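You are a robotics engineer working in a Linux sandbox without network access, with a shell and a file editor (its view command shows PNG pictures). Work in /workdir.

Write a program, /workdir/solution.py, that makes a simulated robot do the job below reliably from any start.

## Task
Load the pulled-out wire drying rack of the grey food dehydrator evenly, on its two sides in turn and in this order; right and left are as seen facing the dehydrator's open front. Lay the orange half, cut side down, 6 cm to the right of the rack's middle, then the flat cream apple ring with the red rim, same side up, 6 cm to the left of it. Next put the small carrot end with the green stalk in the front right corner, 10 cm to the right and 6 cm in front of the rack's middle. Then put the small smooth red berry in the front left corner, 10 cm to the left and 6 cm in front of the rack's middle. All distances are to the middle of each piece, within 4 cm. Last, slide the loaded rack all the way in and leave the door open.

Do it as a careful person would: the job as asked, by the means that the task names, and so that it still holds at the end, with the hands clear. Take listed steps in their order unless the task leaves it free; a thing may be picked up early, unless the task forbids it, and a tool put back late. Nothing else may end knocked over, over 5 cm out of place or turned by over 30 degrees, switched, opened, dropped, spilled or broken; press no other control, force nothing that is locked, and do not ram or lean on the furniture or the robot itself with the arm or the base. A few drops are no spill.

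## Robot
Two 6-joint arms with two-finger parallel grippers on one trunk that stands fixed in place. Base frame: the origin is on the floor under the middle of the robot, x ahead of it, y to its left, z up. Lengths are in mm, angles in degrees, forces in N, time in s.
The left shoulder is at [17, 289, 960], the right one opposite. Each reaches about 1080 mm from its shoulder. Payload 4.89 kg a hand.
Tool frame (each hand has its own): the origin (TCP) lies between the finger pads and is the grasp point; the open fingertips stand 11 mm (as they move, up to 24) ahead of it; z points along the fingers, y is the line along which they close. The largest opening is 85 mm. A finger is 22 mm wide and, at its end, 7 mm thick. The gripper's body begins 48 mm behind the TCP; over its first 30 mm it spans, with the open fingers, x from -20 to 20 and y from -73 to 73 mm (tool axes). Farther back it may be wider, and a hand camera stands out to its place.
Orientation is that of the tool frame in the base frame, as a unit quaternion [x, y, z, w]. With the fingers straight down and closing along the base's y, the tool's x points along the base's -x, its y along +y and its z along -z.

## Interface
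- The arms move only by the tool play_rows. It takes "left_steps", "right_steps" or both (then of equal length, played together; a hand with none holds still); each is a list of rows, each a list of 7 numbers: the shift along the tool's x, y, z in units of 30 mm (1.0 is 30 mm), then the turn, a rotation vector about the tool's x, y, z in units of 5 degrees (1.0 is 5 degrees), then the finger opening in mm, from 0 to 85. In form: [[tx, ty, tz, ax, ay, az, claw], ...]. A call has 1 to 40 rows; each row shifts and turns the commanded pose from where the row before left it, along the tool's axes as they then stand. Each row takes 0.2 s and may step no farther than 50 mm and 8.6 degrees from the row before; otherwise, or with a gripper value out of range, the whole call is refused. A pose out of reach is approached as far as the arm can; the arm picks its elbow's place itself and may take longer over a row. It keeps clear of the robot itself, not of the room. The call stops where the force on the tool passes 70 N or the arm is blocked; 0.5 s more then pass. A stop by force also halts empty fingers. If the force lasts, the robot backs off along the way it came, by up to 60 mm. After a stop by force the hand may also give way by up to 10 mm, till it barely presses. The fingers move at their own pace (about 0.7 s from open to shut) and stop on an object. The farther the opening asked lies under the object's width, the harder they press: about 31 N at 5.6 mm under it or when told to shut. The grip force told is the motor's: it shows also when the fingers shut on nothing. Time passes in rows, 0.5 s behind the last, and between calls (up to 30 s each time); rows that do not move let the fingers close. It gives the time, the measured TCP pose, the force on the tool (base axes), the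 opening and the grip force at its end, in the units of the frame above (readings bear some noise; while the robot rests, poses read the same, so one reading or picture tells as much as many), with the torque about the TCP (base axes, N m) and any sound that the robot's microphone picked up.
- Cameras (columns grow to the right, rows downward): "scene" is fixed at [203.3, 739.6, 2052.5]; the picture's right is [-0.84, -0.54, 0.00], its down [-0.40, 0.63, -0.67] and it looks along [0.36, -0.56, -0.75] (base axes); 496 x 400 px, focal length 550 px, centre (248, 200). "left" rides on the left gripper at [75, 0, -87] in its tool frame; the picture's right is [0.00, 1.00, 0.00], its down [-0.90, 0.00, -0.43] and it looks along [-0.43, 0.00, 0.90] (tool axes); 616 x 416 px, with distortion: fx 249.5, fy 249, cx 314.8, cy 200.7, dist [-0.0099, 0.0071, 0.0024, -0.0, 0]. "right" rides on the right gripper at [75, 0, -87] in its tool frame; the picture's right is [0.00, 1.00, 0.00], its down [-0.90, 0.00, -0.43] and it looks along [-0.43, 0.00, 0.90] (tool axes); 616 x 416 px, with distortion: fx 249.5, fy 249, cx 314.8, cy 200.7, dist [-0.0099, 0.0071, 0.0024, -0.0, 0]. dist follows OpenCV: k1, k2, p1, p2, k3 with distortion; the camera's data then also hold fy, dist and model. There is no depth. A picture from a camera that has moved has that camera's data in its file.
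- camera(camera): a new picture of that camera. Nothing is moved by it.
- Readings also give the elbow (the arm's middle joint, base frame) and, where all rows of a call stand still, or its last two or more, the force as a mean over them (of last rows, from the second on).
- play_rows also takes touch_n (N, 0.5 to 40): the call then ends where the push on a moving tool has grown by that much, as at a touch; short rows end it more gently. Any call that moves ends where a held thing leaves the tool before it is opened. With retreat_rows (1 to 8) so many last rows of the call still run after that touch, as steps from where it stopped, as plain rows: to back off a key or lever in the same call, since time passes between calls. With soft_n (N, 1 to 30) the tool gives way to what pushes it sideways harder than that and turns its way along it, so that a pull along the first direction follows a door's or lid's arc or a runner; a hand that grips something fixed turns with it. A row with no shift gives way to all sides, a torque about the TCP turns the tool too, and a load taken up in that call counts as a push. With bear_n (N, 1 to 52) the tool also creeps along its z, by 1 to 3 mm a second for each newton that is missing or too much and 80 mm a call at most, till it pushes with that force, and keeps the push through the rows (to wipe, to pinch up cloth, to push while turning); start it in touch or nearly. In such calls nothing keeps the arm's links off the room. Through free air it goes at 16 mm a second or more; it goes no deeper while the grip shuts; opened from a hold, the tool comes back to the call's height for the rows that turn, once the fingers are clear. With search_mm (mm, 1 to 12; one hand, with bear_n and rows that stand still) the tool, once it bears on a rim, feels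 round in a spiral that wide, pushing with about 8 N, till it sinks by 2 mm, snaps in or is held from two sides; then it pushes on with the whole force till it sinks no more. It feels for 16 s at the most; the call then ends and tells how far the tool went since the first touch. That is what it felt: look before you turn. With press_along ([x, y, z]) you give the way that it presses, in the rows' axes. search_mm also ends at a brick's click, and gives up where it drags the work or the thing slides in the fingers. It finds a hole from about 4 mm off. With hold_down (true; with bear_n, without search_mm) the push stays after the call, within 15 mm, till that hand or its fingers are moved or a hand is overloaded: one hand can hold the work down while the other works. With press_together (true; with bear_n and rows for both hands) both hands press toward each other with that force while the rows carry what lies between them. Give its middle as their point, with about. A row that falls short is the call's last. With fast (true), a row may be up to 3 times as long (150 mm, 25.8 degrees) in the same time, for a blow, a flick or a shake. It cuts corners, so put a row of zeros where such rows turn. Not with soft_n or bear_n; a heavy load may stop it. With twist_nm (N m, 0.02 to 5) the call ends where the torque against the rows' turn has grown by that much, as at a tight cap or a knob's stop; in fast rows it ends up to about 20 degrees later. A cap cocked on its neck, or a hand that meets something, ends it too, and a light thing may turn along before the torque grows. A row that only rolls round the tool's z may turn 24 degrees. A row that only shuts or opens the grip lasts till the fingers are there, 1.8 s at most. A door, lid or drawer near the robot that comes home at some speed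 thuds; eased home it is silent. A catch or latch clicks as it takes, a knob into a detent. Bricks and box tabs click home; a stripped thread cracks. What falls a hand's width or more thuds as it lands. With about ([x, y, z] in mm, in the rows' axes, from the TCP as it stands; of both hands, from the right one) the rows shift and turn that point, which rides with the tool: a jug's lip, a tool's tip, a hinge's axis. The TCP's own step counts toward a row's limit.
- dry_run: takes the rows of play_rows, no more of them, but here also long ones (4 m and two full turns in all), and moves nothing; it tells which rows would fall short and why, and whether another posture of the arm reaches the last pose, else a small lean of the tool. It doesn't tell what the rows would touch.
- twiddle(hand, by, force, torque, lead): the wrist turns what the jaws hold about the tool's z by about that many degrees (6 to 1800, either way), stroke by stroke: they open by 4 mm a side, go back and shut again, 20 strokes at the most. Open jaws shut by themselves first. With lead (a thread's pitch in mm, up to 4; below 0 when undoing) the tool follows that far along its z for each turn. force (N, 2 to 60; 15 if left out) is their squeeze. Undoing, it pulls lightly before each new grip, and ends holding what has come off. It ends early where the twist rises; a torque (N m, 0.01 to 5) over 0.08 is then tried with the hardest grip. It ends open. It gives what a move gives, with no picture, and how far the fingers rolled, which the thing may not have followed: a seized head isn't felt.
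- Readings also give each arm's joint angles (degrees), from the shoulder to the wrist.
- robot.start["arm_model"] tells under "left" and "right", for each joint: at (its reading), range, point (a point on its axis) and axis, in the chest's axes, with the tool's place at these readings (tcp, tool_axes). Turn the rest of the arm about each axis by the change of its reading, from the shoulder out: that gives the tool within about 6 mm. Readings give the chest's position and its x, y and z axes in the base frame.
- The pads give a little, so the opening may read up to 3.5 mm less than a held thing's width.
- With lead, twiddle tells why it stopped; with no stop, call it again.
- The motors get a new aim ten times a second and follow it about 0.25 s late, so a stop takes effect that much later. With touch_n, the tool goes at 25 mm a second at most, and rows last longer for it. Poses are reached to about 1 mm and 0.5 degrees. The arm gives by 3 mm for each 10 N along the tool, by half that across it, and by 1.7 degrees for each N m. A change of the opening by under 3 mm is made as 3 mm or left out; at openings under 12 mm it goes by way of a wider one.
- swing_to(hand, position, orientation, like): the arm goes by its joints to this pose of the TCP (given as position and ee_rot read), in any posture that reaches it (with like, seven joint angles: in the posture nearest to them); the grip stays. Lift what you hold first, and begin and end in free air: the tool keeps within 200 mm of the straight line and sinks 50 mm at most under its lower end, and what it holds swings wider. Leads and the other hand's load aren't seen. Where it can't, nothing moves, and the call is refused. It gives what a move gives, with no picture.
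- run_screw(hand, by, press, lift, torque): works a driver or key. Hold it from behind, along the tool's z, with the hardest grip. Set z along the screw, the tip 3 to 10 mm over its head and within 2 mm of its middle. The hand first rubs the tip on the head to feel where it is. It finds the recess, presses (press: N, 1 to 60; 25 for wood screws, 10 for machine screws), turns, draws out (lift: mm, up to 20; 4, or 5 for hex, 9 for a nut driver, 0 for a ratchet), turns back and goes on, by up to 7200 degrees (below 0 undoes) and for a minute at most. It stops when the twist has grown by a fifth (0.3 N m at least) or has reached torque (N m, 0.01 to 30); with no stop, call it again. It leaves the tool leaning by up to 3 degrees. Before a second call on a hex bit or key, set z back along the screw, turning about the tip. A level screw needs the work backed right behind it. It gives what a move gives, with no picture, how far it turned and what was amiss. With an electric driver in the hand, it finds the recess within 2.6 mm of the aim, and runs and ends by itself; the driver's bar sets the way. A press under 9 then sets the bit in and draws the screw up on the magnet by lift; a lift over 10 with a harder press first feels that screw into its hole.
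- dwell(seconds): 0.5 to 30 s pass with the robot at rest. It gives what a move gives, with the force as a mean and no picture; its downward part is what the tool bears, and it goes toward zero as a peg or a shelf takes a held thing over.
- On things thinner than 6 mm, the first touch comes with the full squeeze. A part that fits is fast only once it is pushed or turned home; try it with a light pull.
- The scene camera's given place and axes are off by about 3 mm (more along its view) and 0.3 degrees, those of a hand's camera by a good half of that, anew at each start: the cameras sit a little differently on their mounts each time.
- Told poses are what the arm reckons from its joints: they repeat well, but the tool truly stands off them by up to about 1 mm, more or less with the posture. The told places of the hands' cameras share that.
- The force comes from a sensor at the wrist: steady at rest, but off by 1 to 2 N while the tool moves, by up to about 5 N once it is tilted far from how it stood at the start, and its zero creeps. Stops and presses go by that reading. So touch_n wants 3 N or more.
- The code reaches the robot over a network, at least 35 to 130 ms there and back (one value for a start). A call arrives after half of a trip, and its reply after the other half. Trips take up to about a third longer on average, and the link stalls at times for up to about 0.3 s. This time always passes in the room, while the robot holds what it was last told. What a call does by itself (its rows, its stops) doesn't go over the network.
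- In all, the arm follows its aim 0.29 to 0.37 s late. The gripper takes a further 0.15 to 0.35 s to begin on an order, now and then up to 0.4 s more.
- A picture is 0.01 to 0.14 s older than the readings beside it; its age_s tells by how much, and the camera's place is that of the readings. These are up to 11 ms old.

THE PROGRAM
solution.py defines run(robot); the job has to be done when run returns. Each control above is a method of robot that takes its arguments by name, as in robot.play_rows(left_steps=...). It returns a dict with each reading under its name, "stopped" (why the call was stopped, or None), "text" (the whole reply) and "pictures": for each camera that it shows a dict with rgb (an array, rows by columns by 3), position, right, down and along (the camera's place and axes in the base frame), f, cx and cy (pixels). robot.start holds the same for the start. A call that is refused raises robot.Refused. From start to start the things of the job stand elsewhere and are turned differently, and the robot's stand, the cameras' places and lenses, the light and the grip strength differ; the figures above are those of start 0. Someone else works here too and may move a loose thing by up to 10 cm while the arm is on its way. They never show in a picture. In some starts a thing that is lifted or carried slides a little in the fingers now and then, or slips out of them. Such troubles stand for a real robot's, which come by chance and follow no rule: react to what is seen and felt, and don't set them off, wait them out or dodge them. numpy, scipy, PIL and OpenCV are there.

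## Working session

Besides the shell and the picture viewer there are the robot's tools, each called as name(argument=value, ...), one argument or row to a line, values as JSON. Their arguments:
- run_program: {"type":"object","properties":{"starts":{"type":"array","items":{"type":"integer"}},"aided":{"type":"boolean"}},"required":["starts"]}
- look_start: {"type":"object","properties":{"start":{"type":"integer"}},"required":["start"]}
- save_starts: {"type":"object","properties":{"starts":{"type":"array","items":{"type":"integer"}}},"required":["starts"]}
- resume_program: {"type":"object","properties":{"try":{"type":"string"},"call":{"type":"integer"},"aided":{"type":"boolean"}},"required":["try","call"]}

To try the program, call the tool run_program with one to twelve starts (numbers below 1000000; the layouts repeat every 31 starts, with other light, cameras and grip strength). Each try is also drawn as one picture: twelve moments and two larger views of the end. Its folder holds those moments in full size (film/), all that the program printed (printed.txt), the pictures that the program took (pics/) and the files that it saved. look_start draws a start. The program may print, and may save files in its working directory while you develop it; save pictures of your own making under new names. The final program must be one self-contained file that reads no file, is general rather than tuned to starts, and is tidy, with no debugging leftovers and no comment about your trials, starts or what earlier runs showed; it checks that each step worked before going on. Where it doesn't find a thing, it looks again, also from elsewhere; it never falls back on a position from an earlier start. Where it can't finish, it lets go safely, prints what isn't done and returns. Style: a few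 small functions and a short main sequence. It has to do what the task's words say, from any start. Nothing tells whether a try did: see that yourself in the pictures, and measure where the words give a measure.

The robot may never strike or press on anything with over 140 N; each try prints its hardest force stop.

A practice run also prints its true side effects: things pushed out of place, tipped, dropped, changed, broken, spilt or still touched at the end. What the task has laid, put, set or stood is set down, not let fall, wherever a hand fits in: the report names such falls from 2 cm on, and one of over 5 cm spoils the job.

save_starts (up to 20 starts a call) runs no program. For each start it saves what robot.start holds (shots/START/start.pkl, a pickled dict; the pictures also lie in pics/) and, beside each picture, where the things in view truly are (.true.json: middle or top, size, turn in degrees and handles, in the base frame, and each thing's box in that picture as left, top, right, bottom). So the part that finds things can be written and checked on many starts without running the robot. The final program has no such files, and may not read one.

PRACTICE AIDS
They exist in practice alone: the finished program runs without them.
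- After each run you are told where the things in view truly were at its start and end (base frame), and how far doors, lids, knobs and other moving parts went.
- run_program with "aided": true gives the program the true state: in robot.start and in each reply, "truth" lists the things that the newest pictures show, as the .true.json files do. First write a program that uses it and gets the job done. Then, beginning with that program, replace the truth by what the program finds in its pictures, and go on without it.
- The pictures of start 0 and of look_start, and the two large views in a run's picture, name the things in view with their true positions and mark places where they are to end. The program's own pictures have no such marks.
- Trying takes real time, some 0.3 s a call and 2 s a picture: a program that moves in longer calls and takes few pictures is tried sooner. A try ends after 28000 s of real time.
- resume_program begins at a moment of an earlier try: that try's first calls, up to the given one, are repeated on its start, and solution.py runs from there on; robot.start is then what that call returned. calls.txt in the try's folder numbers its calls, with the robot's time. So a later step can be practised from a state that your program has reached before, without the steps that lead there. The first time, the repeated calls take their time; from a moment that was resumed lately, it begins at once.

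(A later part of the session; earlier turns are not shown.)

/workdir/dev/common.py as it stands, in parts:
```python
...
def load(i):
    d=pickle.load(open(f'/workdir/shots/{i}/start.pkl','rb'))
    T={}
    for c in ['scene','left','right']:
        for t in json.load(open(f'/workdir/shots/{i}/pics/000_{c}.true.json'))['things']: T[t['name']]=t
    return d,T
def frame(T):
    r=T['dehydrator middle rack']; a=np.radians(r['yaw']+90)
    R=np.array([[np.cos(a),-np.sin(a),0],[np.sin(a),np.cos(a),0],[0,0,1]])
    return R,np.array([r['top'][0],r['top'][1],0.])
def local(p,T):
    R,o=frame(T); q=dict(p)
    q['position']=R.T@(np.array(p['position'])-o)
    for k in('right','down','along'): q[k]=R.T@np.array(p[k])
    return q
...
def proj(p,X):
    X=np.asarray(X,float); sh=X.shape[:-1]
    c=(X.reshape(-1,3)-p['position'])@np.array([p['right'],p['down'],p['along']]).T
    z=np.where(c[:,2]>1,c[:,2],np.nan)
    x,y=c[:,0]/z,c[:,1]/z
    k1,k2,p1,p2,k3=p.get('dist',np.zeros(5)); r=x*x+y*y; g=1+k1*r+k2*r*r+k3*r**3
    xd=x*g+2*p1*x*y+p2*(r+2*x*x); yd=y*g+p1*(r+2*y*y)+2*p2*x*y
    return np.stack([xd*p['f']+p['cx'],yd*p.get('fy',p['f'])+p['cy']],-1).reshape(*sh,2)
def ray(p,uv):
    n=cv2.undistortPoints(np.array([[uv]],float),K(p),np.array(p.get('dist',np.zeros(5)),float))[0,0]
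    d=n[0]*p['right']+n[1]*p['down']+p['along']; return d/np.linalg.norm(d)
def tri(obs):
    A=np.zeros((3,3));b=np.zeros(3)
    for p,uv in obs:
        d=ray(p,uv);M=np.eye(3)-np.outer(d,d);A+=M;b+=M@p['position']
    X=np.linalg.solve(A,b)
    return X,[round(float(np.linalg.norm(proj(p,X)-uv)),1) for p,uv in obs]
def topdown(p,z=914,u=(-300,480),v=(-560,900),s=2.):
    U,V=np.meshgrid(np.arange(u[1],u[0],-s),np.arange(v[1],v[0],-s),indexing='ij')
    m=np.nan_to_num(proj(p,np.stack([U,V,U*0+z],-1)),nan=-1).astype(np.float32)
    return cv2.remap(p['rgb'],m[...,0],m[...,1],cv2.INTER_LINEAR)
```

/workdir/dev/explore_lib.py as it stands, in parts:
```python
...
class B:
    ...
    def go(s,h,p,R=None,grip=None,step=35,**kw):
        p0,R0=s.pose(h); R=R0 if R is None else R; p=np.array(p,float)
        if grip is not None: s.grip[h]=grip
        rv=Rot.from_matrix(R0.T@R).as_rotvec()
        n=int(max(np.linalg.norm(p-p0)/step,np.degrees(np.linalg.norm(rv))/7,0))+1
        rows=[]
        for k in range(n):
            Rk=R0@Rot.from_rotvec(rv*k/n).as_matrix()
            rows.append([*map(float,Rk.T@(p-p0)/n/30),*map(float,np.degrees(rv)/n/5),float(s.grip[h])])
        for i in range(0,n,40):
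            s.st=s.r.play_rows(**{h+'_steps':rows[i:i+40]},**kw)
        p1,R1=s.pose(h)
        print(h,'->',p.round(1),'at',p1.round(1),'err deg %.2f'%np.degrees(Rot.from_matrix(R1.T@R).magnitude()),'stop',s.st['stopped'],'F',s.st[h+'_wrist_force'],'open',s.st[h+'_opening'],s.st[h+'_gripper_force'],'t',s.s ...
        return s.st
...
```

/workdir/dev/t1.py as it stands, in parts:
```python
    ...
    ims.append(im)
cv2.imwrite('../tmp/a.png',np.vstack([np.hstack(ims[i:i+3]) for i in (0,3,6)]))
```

View /workdir/tmp/a.png

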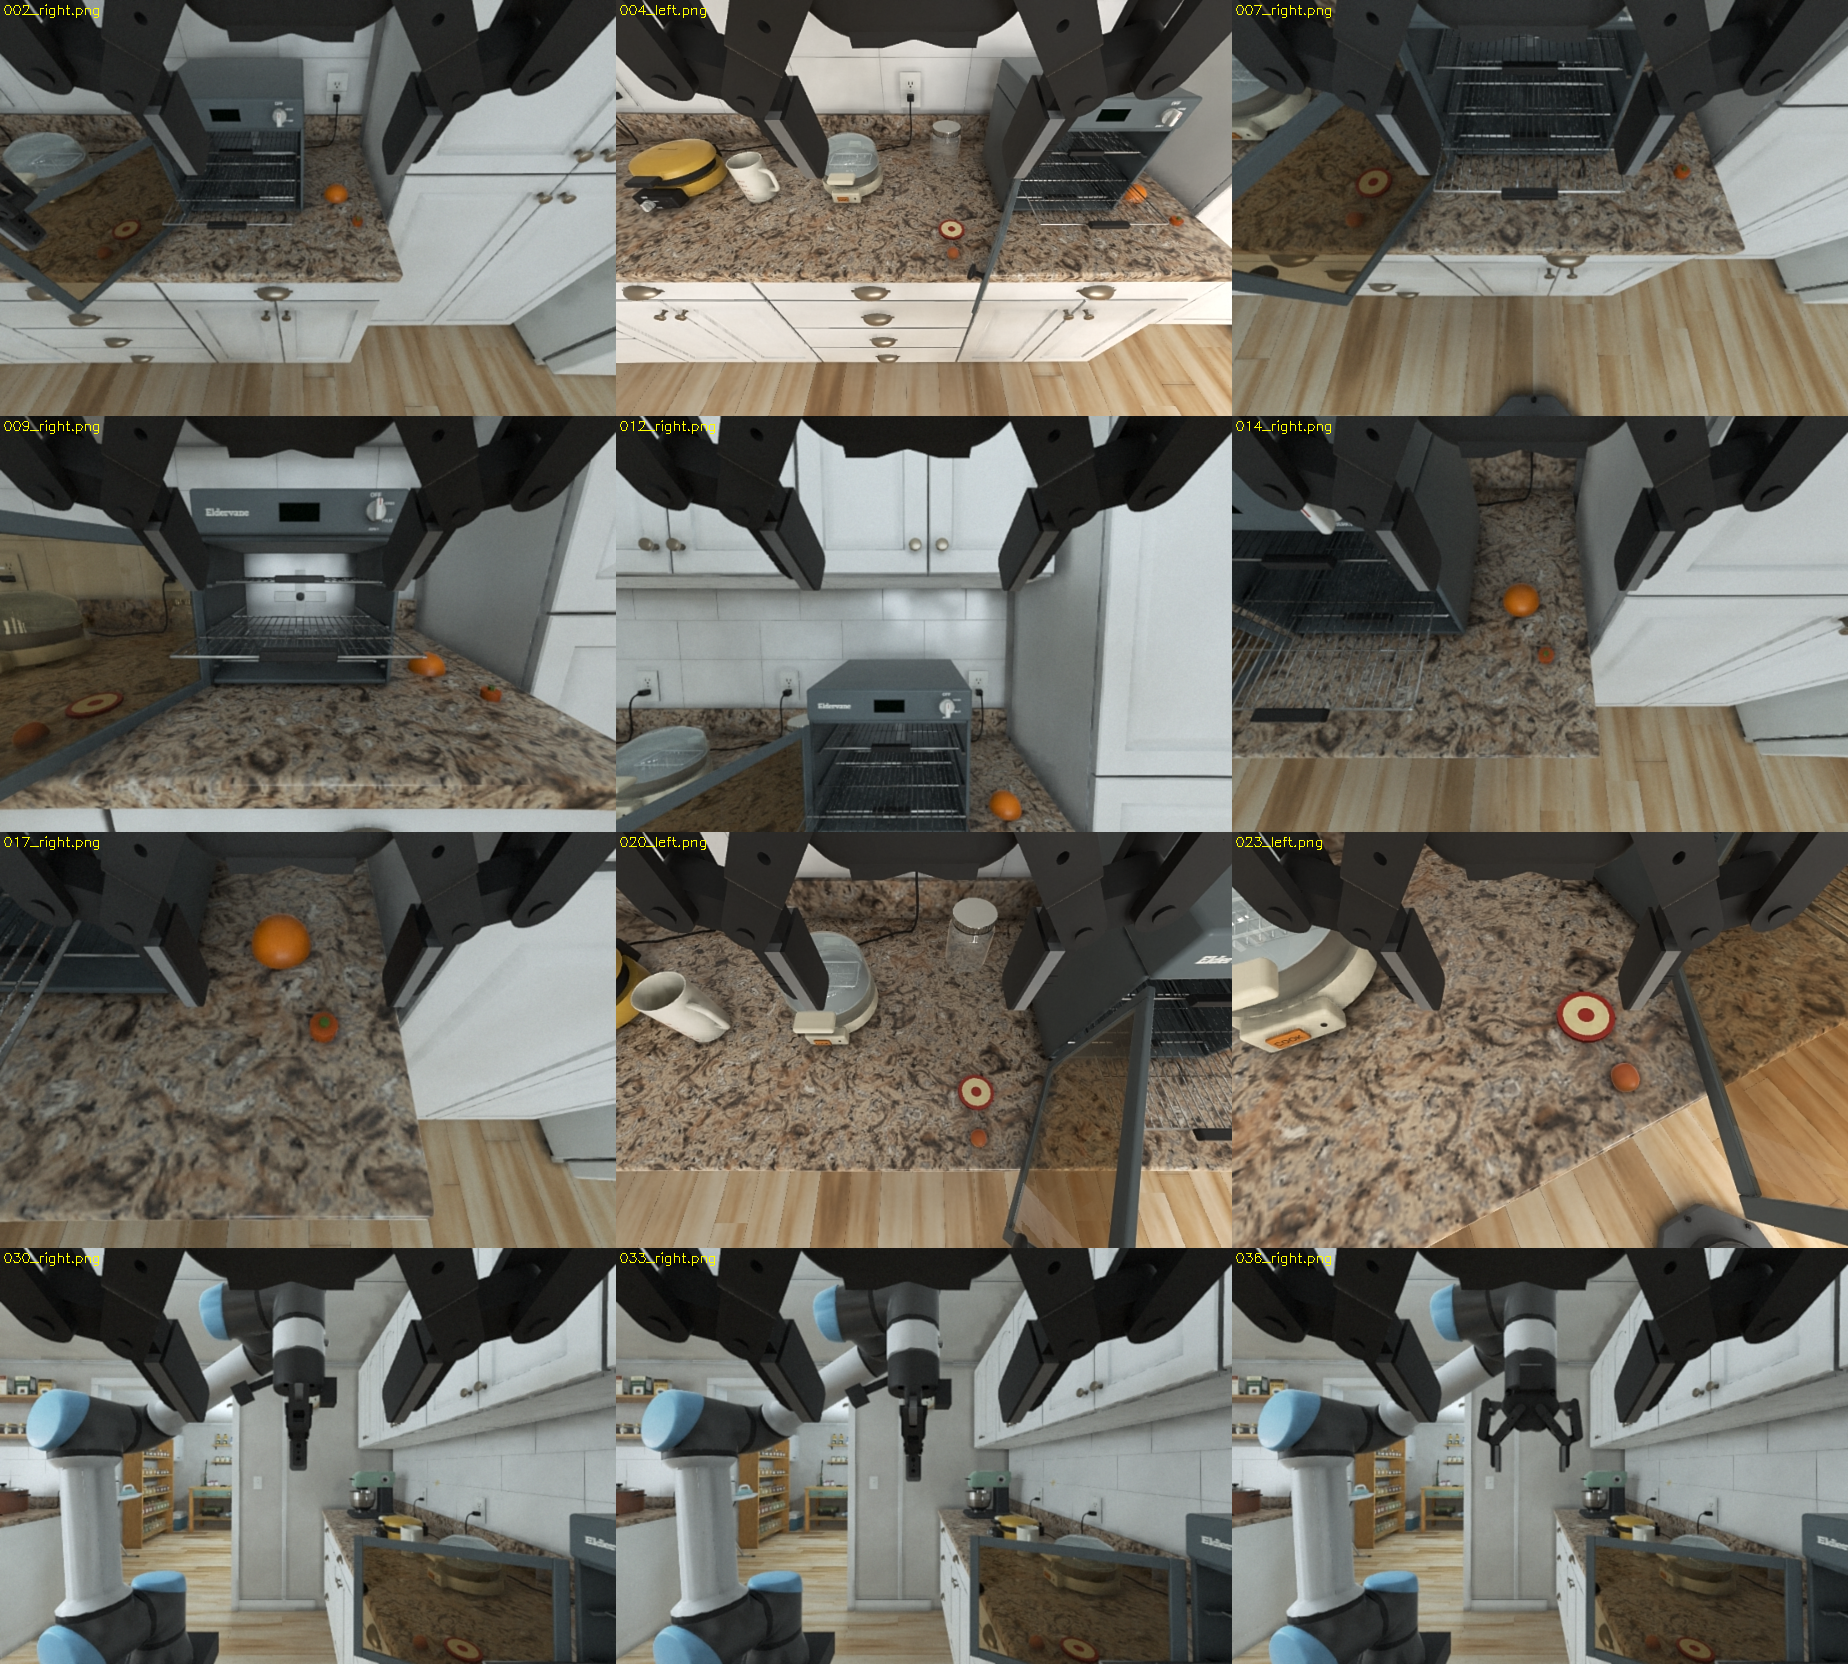

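```bash
cd /workdir/dev; cat > t2.py <<'EOF'
from common import *
from scipy.spatial.transform import Rotation as Rot
import glob
def L(n):
    r,st,R,o=pickle.load(open(glob.glob(f'../runs/003_start0/p{n:02d}*')[0],'rb'))
    p=list(r['pictures'].values())[0]; return p,st,R,o
ims=[]
for n,ax in((10,0),(11,0),(12,1)):
    p,st,R,o=L(n)
    Rt=Rot.from_quat(st['left_ee_rot']).as_matrix(); t=np.array(st['left_position'])
    A,Z=np.meshgrid(np.arange(-130,130,.5),np.arange(-300,40,.5))
    X=t+A[...,None]*Rt[:,ax]+Z[...,None]*Rt[:,2]
    m=proj(p,X).astype(np.float32); im=cv2.remap(p['rgb'],m[...,0],m[...,1],cv2.INTER_CUBIC)
    im=(255*(im/255.)**.6).astype(np.uint8)[...,::-1].copy()
    for a in range(-120,130,20): cv2.line(im,((a+130)*2,0),((a+130)*2,999),(255,255,0),1); cv2.putText(im,str(a),((a+130)*2,675),0,.35,(0,0,255))
    for z in range(-300,40,20): cv2.line(im,(0,(z+300)*2),(999,(z+300)*2),(255,255,0),1); cv2.putText(im,str(z),(0,(z+300)*2),0,.35,(0,0,255))
    ims.append(im)
a=np.hstack(ims)
# rack from above and the front
p,st,R,o=L(3); q=dict(p); q['position']=p['position']-o
im=topdown(q,1025,(-130,150),(-195,195),.5)[...,::-1].copy()
p,st,R,o=L(4); q=dict(p); q['position']=p['position']-o
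V,Z=np.meshgrid(np.arange(195,-195,-.5),np.arange(1190,910,-.5))
m=proj(q,np.stack([V*0+70,V,Z],-1)).astype(np.float32); im2=cv2.remap(p['rgb'],m[...,0],m[...,1],cv2.INTER_CUBIC)[...,::-1].copy()
for z in range(920,1190,20): cv2.putText(im2,'- '+str(z),(0,(1190-z)*2+4),0,.4,(0,255,255))
for u in range(-120,150,20): cv2.putText(im,'- '+str(u),(0,(150-u)*2+4),0,.4,(0,255,255))
cv2.imwrite('../tmp/a.png',np.vstack([a,np.hstack([im,im2])]))
P={}
for n in range(1,14):
    p,st,R,o=L(n); q=dict(p); q['position']=p['position']-o; P[n]=q
def px(n,x,y): 
    k={1:0,2:1,3:2,4:3,5:4,6:5,7:6,8:7,9:8,10:9,11:10,12:11}[n]
    return (P[n],np.array([615-(x-616*(k%3)),415-(y-416*(k//3))],float))
def onplane(o,ax,val):
    d=ray(*o); return (o[0]['position']+d*(val-o[0]['position'][ax])/d[ax]).round()
print('knob',onplane(px(5,941,545),0,158),onplane(px(5,915,545),0,158))
print('cab bottom edge at u=185',onplane(px(5,930,575),0,185),'back', onplane(px(5,930,588),0,480))
print('cab side view',onplane(px(10,570,1385),0,185),onplane(px(10,365,1440),0,185))
print('mug',tri([px(2,745,163),px(8,659,990)]))
print('cooker handle',tri([px(2,841,179),px(8,814,1021)]))
print('cooker button',tri([px(2,842,199),px(8,822,1042),px(9,1290,1040)]))
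print('cooker top',tri([px(2,852,148),px(8,838,968)]))
print('jar',tri([px(2,946,127),px(8,974,912)]))
print('pantry knobs',tri([px(1,545,197),px(6,1845,622)]), onplane(px(1,580,156),0,35),onplane(px(1,545,197),0,35))
print('door knob',onplane(px(2,972,272),2,1044))
print('wall', onplane(px(8,900,920),2,914))
EOF
python3 t2.py
```

```text
knob [ 158. -107. 1523.] [ 158.  -49. 1523.]
cab bottom edge at u=185 [ 185.  -84. 1461.] back [ 480.  -99. 1456.]
cab side view [ 185.  277. 1458.] [ 185. 1812. 1509.]
mug (array([ 145.8787362 ,  883.46446365, 1019.44576547]), [1.8, 3.4])
cooker handle (array([ 97.48638789, 605.71856165, 998.54404688]), [0.3, 0.5])
cooker button (array([ 85.52606968, 612.04810631, 936.85479229]), [0.2, 0.3, 0.6])
cooker top (array([ 187.27369813,  574.35976617, 1038.17859964]), [3.6, 5.7])
jar (array([ 351.99116514,  300.08089213, 1026.10374551]), [0.3, 0.4])
pantry knobs (array([  59.98394501, -808.14926717,  964.44900061]), [1.2, 2.3]) [  35. -772. 1107.] [  35. -778.  988.]
door knob [-222.  307. 1044.]
wall [471. 468. 914.]
```

View /workdir/tmp/a.png

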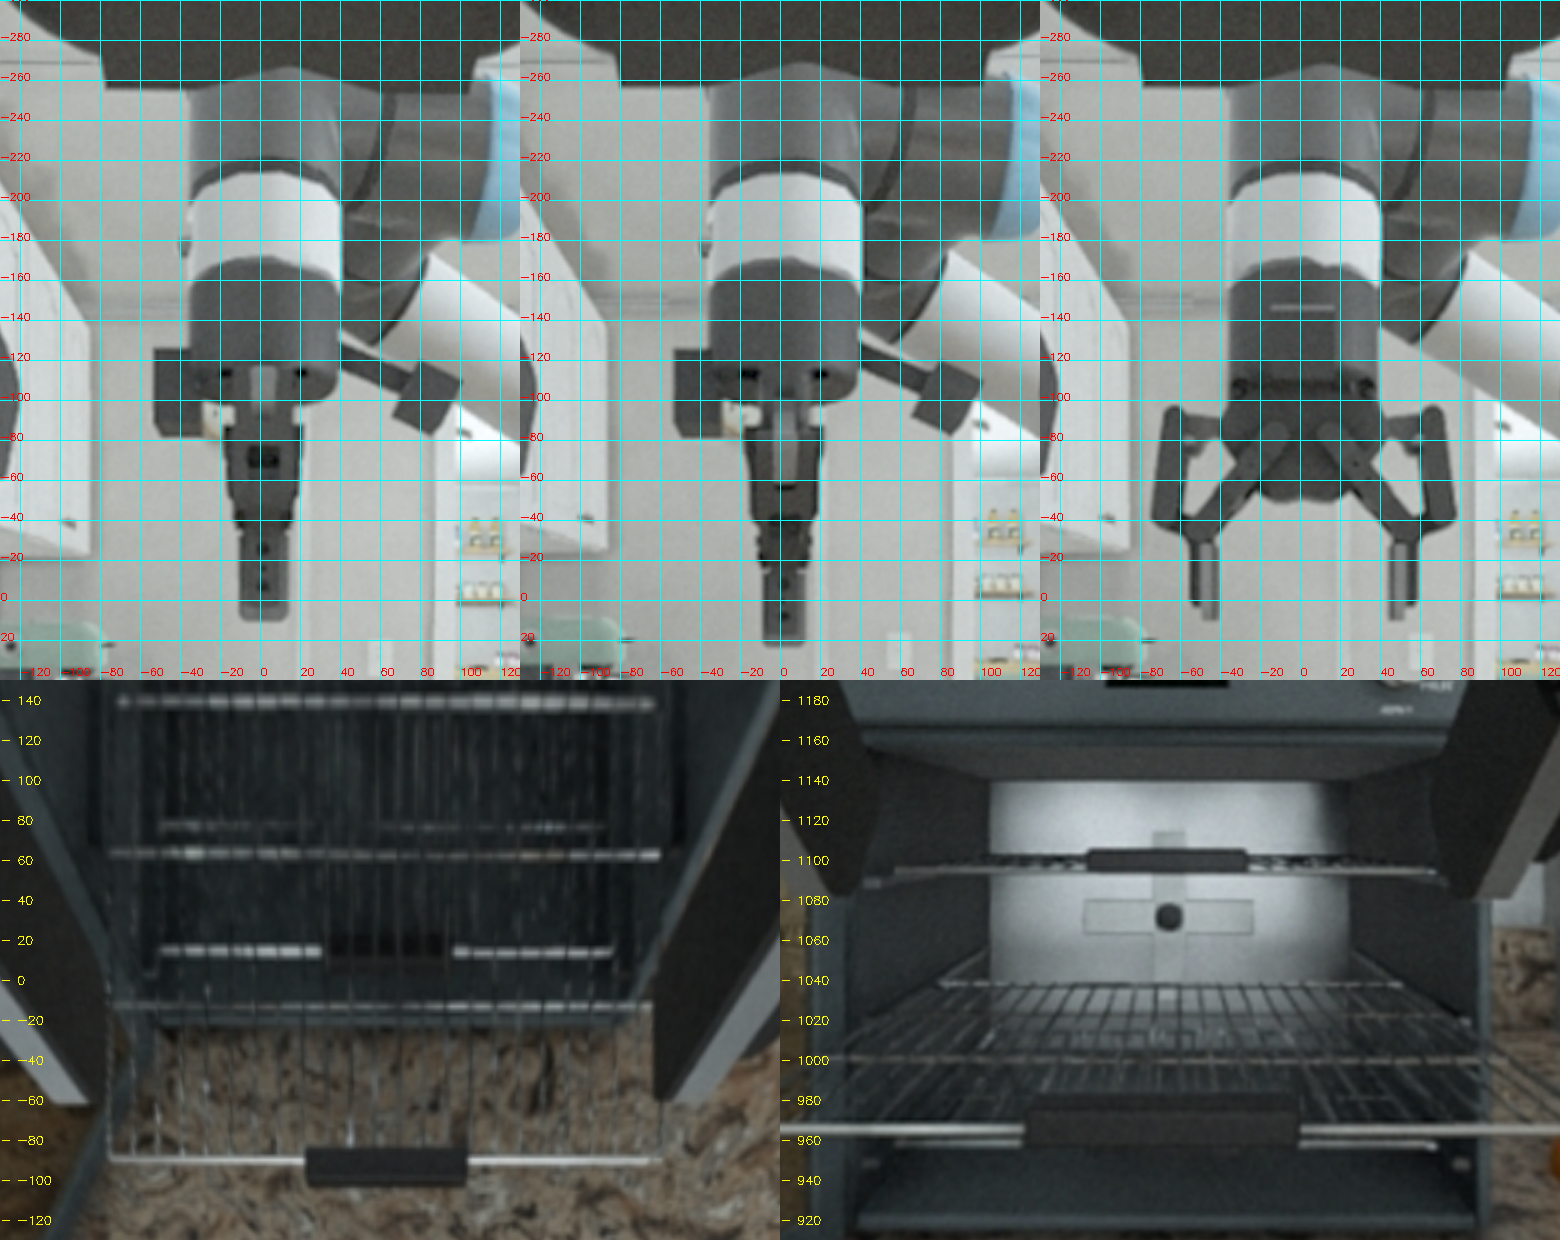

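```bash
cd /workdir/dev; cat > t3.py <<'EOF'
from common import *
from scipy.spatial.transform import Rotation as Rot
import glob
def unit(v): return v/np.linalg.norm(v,axis=-1,keepdims=True)
def ik(side,p,R):
    s=1 if side=='left' else -1
    base=np.array([60,420*s,960.]); z=R[:,2]; up=np.array([0,0,1.])
    W=p-242*z; d=W-base; r=np.hypot(*d[:2]); th=np.arctan2(d[1],d[0])+s*np.arcsin(134/r)
    e=np.array([np.cos(th),np.sin(th),0]); l=np.cross(up,e); n=-s*l
    k=unit(np.cross(z,l)); W2=W-100*k; W1=W2-127*n
    a,h=(W1-base)@e,W1[2]-960; D=np.hypot(a,h)
    el=np.arctan2(h,a)+np.arccos((425**2+D*D-392**2)/(2*425*D))
    E=base+425*(np.cos(el)*e+np.sin(el)*up)+7*n
    bend=180-np.degrees(np.arccos((425**2+392**2-D*D)/(2*425*392)))
    j2=90-np.degrees(el); j4=j2+bend+np.degrees(np.arctan2(k[2],k@e))
    j5=np.degrees(np.arccos(z@n)); j6=np.degrees(np.arctan2(R[:,1]@k,-R[:,0]@k))
    return np.array([-s*np.degrees(th),j2,bend,j4,j5,j6]).round(1),E.round(1)
for f in sorted(glob.glob('../runs/003_start0/p*.pkl')):
    r,st,_,_=pickle.load(open(f,'rb'))
    for h in('left','right'):
        print(h,*ik(h,np.array(st[h+'_position']),Rot.from_quat(st[h+'_ee_rot']).as_matrix()),st[h+'_joint angles'],st[h+'_elbow'])
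d,T=load(0);p=d['pictures']['right']
def onplane(p,uv,ax,val):
    d=ray(p,uv); return (p['position']+d*(val-p['position'][ax])/d[ax]).round()
print(onplane(p,(116,18),2,797),onplane(p,(400,18),2,797))
d,T=load(5);p=local(d['pictures']['right'],T)
print('fridge',onplane(p,(187,160),2,0),onplane(p,(195,194),2,0))
EOF
python3 t3.py
```

```text
left [ 18.   -3.9  80.7  76.8  90.  -18. ] [  30.2  422.3 1384. ] [18.0, -3.9, 0.0, 80.7, 76.8, 90.0, 18.0] [30.1, 421.8, 1383.9]
right [ 26.8 -12.4  76.4  81.9  98.7  25.5] [ -24.6 -454.9 1375.1] [26.7, -12.4, 0.0, 76.3, 81.9, 98.7, 25.4] [-24.0, -455.0, 1375.1]
left [-29.5 -28.5  85.3  74.   80.1  28. ] [-113.2  313.8 1333.3] [-29.6, -28.6, 0.0, 85.3, 74.0, 80.1, -28.0] [-113.0, 313.9, 1333.0]
right [ 26.8 -12.5  76.5  82.1  98.8  25.5] [ -25.4 -455.2 1374.9] [26.7, -12.5, 0.0, 76.5, 82.0, 98.7, 25.4] [-25.0, -455.1, 1374.9]
left [-29.3 -28.7  85.6  74.5  80.3  27.7] [-114.5  313.9 1332.8] [-29.3, -28.7, 0.0, 85.6, 74.5, 80.3, -27.7] [-114.9, 313.9, 1333.0]
right [29.6 24.4 44.  68.  90.3 29.7] [ 209.1 -327.3 1347.1] [29.5, 24.3, 0.0, 44.2, 68.1, 90.2, 29.6] [209.0, -328.0, 1347.0]
left [-29.2 -28.7  85.6  74.5  80.4  27.7] [-115.   314.1 1332.6] [-29.3, -28.8, 0.0, 85.7, 74.7, 80.3, -27.7] [-114.7, 314.1, 1332.1]
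right [ 42.1   8.8 107.2 157.7 120.9  30. ] [ 103.4 -371.4 1380. ] [42.1, 8.7, 0.0, 107.2, 157.8, 120.8, 29.9] [102.9, -372.1, 1380.1]
left [-29.1 -28.7  85.6  74.6  80.5  27.6] [-115.2  314.5 1332.6] [-29.3, -28.8, 0.0, 85.7, 74.7, 80.4, -27.7] [-114.7, 314.1, 1332.1]
right [ 45.8  -7.3  88.1 131.1 128.1  27.2] [  17.2 -453.9 1381.5] [45.8, -7.3, 0.0, 88.0, 131.0, 128.1, 27.4] [17.1, -454.1, 1382.0]
left [-29.3 -28.8  85.7  74.6  80.3  27.8] [-115.3  313.6 1332.3] [-29.3, -28.9, 0.0, 85.7, 74.7, 80.3, -27.8] [-114.7, 314.1, 1332.1]
right [ 1.4 23.1 45.8 69.2 89.9  1.4] [ 226.3 -408.8 1351. ] [1.4, 23.0, 0.0, 46.0, 69.4, 89.9, 1.4] [225.9, -408.9, 1351.1]
left [-29.3 -28.8  85.7  74.6  80.3  27.8] [-115.3  313.7 1332.4] [-29.3, -28.8, 0.0, 85.7, 74.7, 80.3, -27.7] [-114.7, 314.1, 1332.1]
right [ 1.3 24.3 73.7 97.9 90.   1.3] [ 234.7 -409.  1347.3] [1.3, 24.3, 0.0, 73.7, 97.9, 90.0, 1.3] [235.0, -408.8, 1347.1]
left [-13.1  24.6  35.5  59.7  90.1  12.9] [ 234.   453.4 1346.3] [-13.2, 24.6, 0.0, 35.6, 59.9, 90.1, -13.0] [234.0, 453.0, 1347.1]
right [ 1.4 23.3 45.6 68.7 90.   1.4] [ 227.8 -408.9 1350.4] [1.4, 23.3, 0.0, 45.5, 68.8, 90.0, 1.4] [228.1, -408.9, 1350.1]
left [-11.3  17.3  79.1  96.6  90.1  36.4] [ 185.3  437.9 1365.8] [-11.3, 17.3, 0.0, 79.1, 96.5, 90.0, -36.3] [184.9, 438.1, 1366.0]
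right [ 1.5 23.4 45.4 68.7 90.   1.5] [ 228.8 -408.7 1349.9] [1.5, 23.5, 0.0, 45.3, 68.6, 90.0, 1.5] [228.9, -408.9, 1350.0]
left [ 19.   -6.6  72.1  65.3  89.6 -19.3] [  11.4  429.3 1382.2] [19.0, -6.6, 0.0, 72.1, 65.3, 89.6, 19.3] [11.0, 429.0, 1382.0]
right [ -4.  -20.7  97.7  68.8  25.2 -99.2] [ -89.6 -402.4 1357.5] [-4.0, -20.7, 0.0, 97.7, 69.0, 25.2, -99.0] [-90.0, -402.2, 1356.9]
left [ 19.2  -7.1  73.1  66.1  89.9 -19. ] [   8.2  430.6 1381.8] [19.2, -7.1, 0.0, 73.1, 66.1, 89.9, 19.0] [8.1, 431.0, 1382.0]
right [ -4.1 -20.8  97.9  69.1  25.1 -98.9] [ -90.4 -402.3 1357.2] [-4.1, -20.8, 0.0, 97.8, 68.9, 25.1, -99.1] [-90.0, -402.2, 1356.9]
left [  19.2   -6.8   72.8   65.9   90.2 -109.6] [   9.9  430.1 1382. ] [19.2, -6.8, 0.0, 72.7, 65.8, 90.2, 109.6] [9.9, 430.1, 1382.0]
right [ -4.1 -20.8  97.9  69.1  25.1 -98.9] [ -90.4 -402.3 1357.2] [-4.0, -20.8, 0.0, 97.8, 68.9, 25.1, -99.1] [-90.0, -402.2, 1356.9]
left [  18.7   -7.2   73.1   66.1   89.8 -175.6] [   7.2  430.5 1381.6] [18.7, -7.1, 0.0, 73.0, 65.9, 89.8, 175.7] [7.9, 430.0, 1381.8]
right [ -4.1 -20.8  97.9  69.1  25.1 -98.9] [ -90.4 -402.2 1357.2] [-4.1, -20.8, 0.0, 97.8, 68.9, 25.1, -99.1] [-90.0, -402.2, 1356.9]
left [  18.7   -7.2   73.1   66.1   89.8 -175.6] [   7.2  430.5 1381.6] [18.7, -7.1, 0.0, 73.0, 65.9, 89.8, 175.7] [7.9, 430.0, 1381.8]
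right [ -4.1 -20.8  97.9  69.1  25.1 -98.9] [ -90.4 -402.2 1357.2] [-4.1, -20.8, 0.0, 97.8, 68.9, 25.1, -99.1] [-90.0, -402.2, 1356.9]
[ 162. -550.  797.] [162.   1. 797.]
fridge [ -101. -1329.     0.] [   99. -1327.     0.]
```

```bash
cd /workdir/dev; cat > t4.py <<'EOF'
from common import *
import glob
def onplane(p,uv,ax,val):
    d=ray(p,uv); return (p['position']+d*(val-p['position'][ax])/d[ax]).round()
r,st,R,o=pickle.load(open(glob.glob('../runs/003_start0/p10*')[0],'rb'))
p=dict(r['pictures']['right']); p['position']=p['position']-o
for xy in [(0,1531),(50,1521),(88,1513)]:
    print('opposite counter',onplane(p,(615-xy[0],415-(xy[1]-1248)),2,914))
# jar, from several scene views
ims=[]
for i in [0,1,4,6,7,8,9,10,11,13,15,16,17,18,20,21,22,23,24,25,26,27,30]:
    d,T=load(i);q=local(d['pictures']['scene'],T)
    ims.append(topdown(q,1026,(260,440),(210,390),1.)[...,::-1])
ims.append(ims[0]*0)
cv2.imwrite('../tmp/a.png',np.vstack([np.hstack(ims[i:i+8]) for i in (0,8,16)]))
EOF
python3 t4.py
```

```text
opposite counter [-2062.  1229.   914.]
opposite counter [-2038.  1485.   914.]
opposite counter [-2026.  1772.   914.]
```

View /workdir/tmp/a.png

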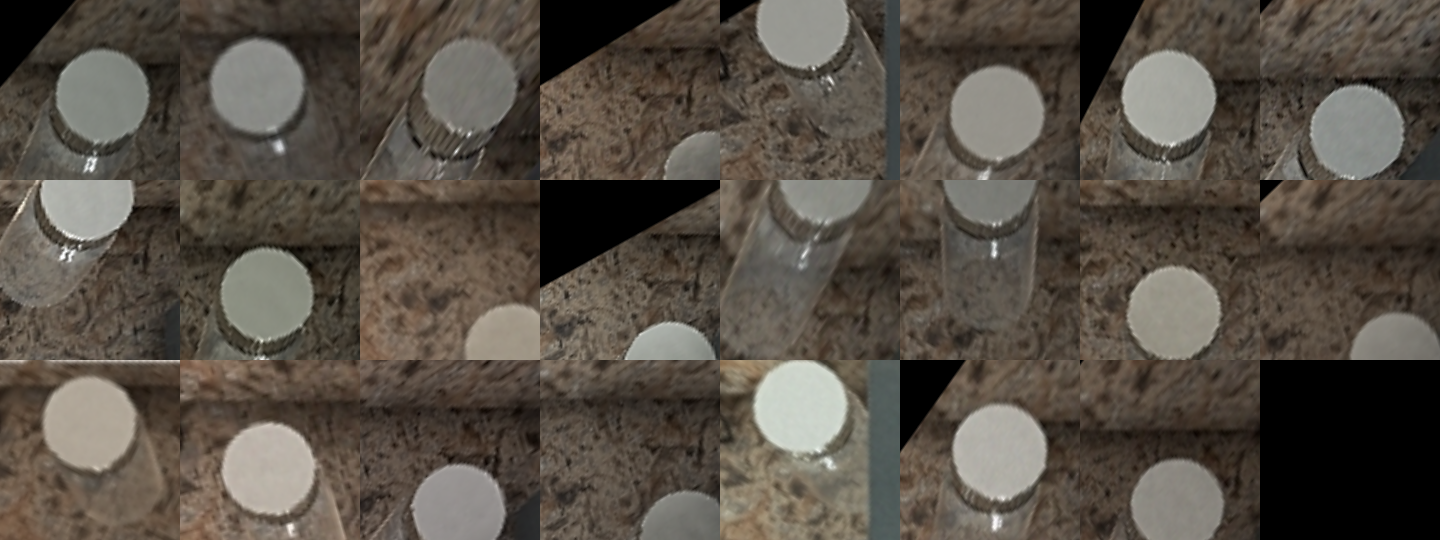

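```bash
cd /workdir/dev; cat > t4.py <<'EOF'
from common import *
ims=[]
for i in range(31):
    d,T=load(i);q=local(d['pictures']['scene'],T)
    im=topdown(q,1035,(0,480),(160,960),2.5)[...,::-1].copy()
    for u in range(100,480,100): cv2.line(im,(0,int((480-u)/2.5)),(999,int((480-u)/2.5)),(255,255,0),1); cv2.putText(im,str(u),(0,int((480-u)/2.5)),0,.35,(0,255,255))
    for v in range(200,960,100): cv2.line(im,(int((960-v)/2.5),0),(int((960-v)/2.5),999),(255,255,0),1); cv2.putText(im,str(v),(int((960-v)/2.5),188),0,.35,(0,255,255))
    cv2.putText(im,str(i),(30,20),0,.7,(0,0,255),2)
    for n in('apple ring','frozen strawberry'):
        R,o=frame(T); c=R.T@(np.array(T[n]['centre'])-o); cv2.circle(im,(int((960-c[1])/2.5),int((480-c[0])/2.5)),13 if n[0]=='a' else 5,(0,0,255),1)
    ims.append(im)
while len(ims)%6: ims.append(ims[0]*0)
cv2.imwrite('../tmp/a.png',np.vstack([np.hstack(ims[i:i+6]) for i in range(0,len(ims),6)]))
EOF
python3 t4.py
```

```text
(no output)
```

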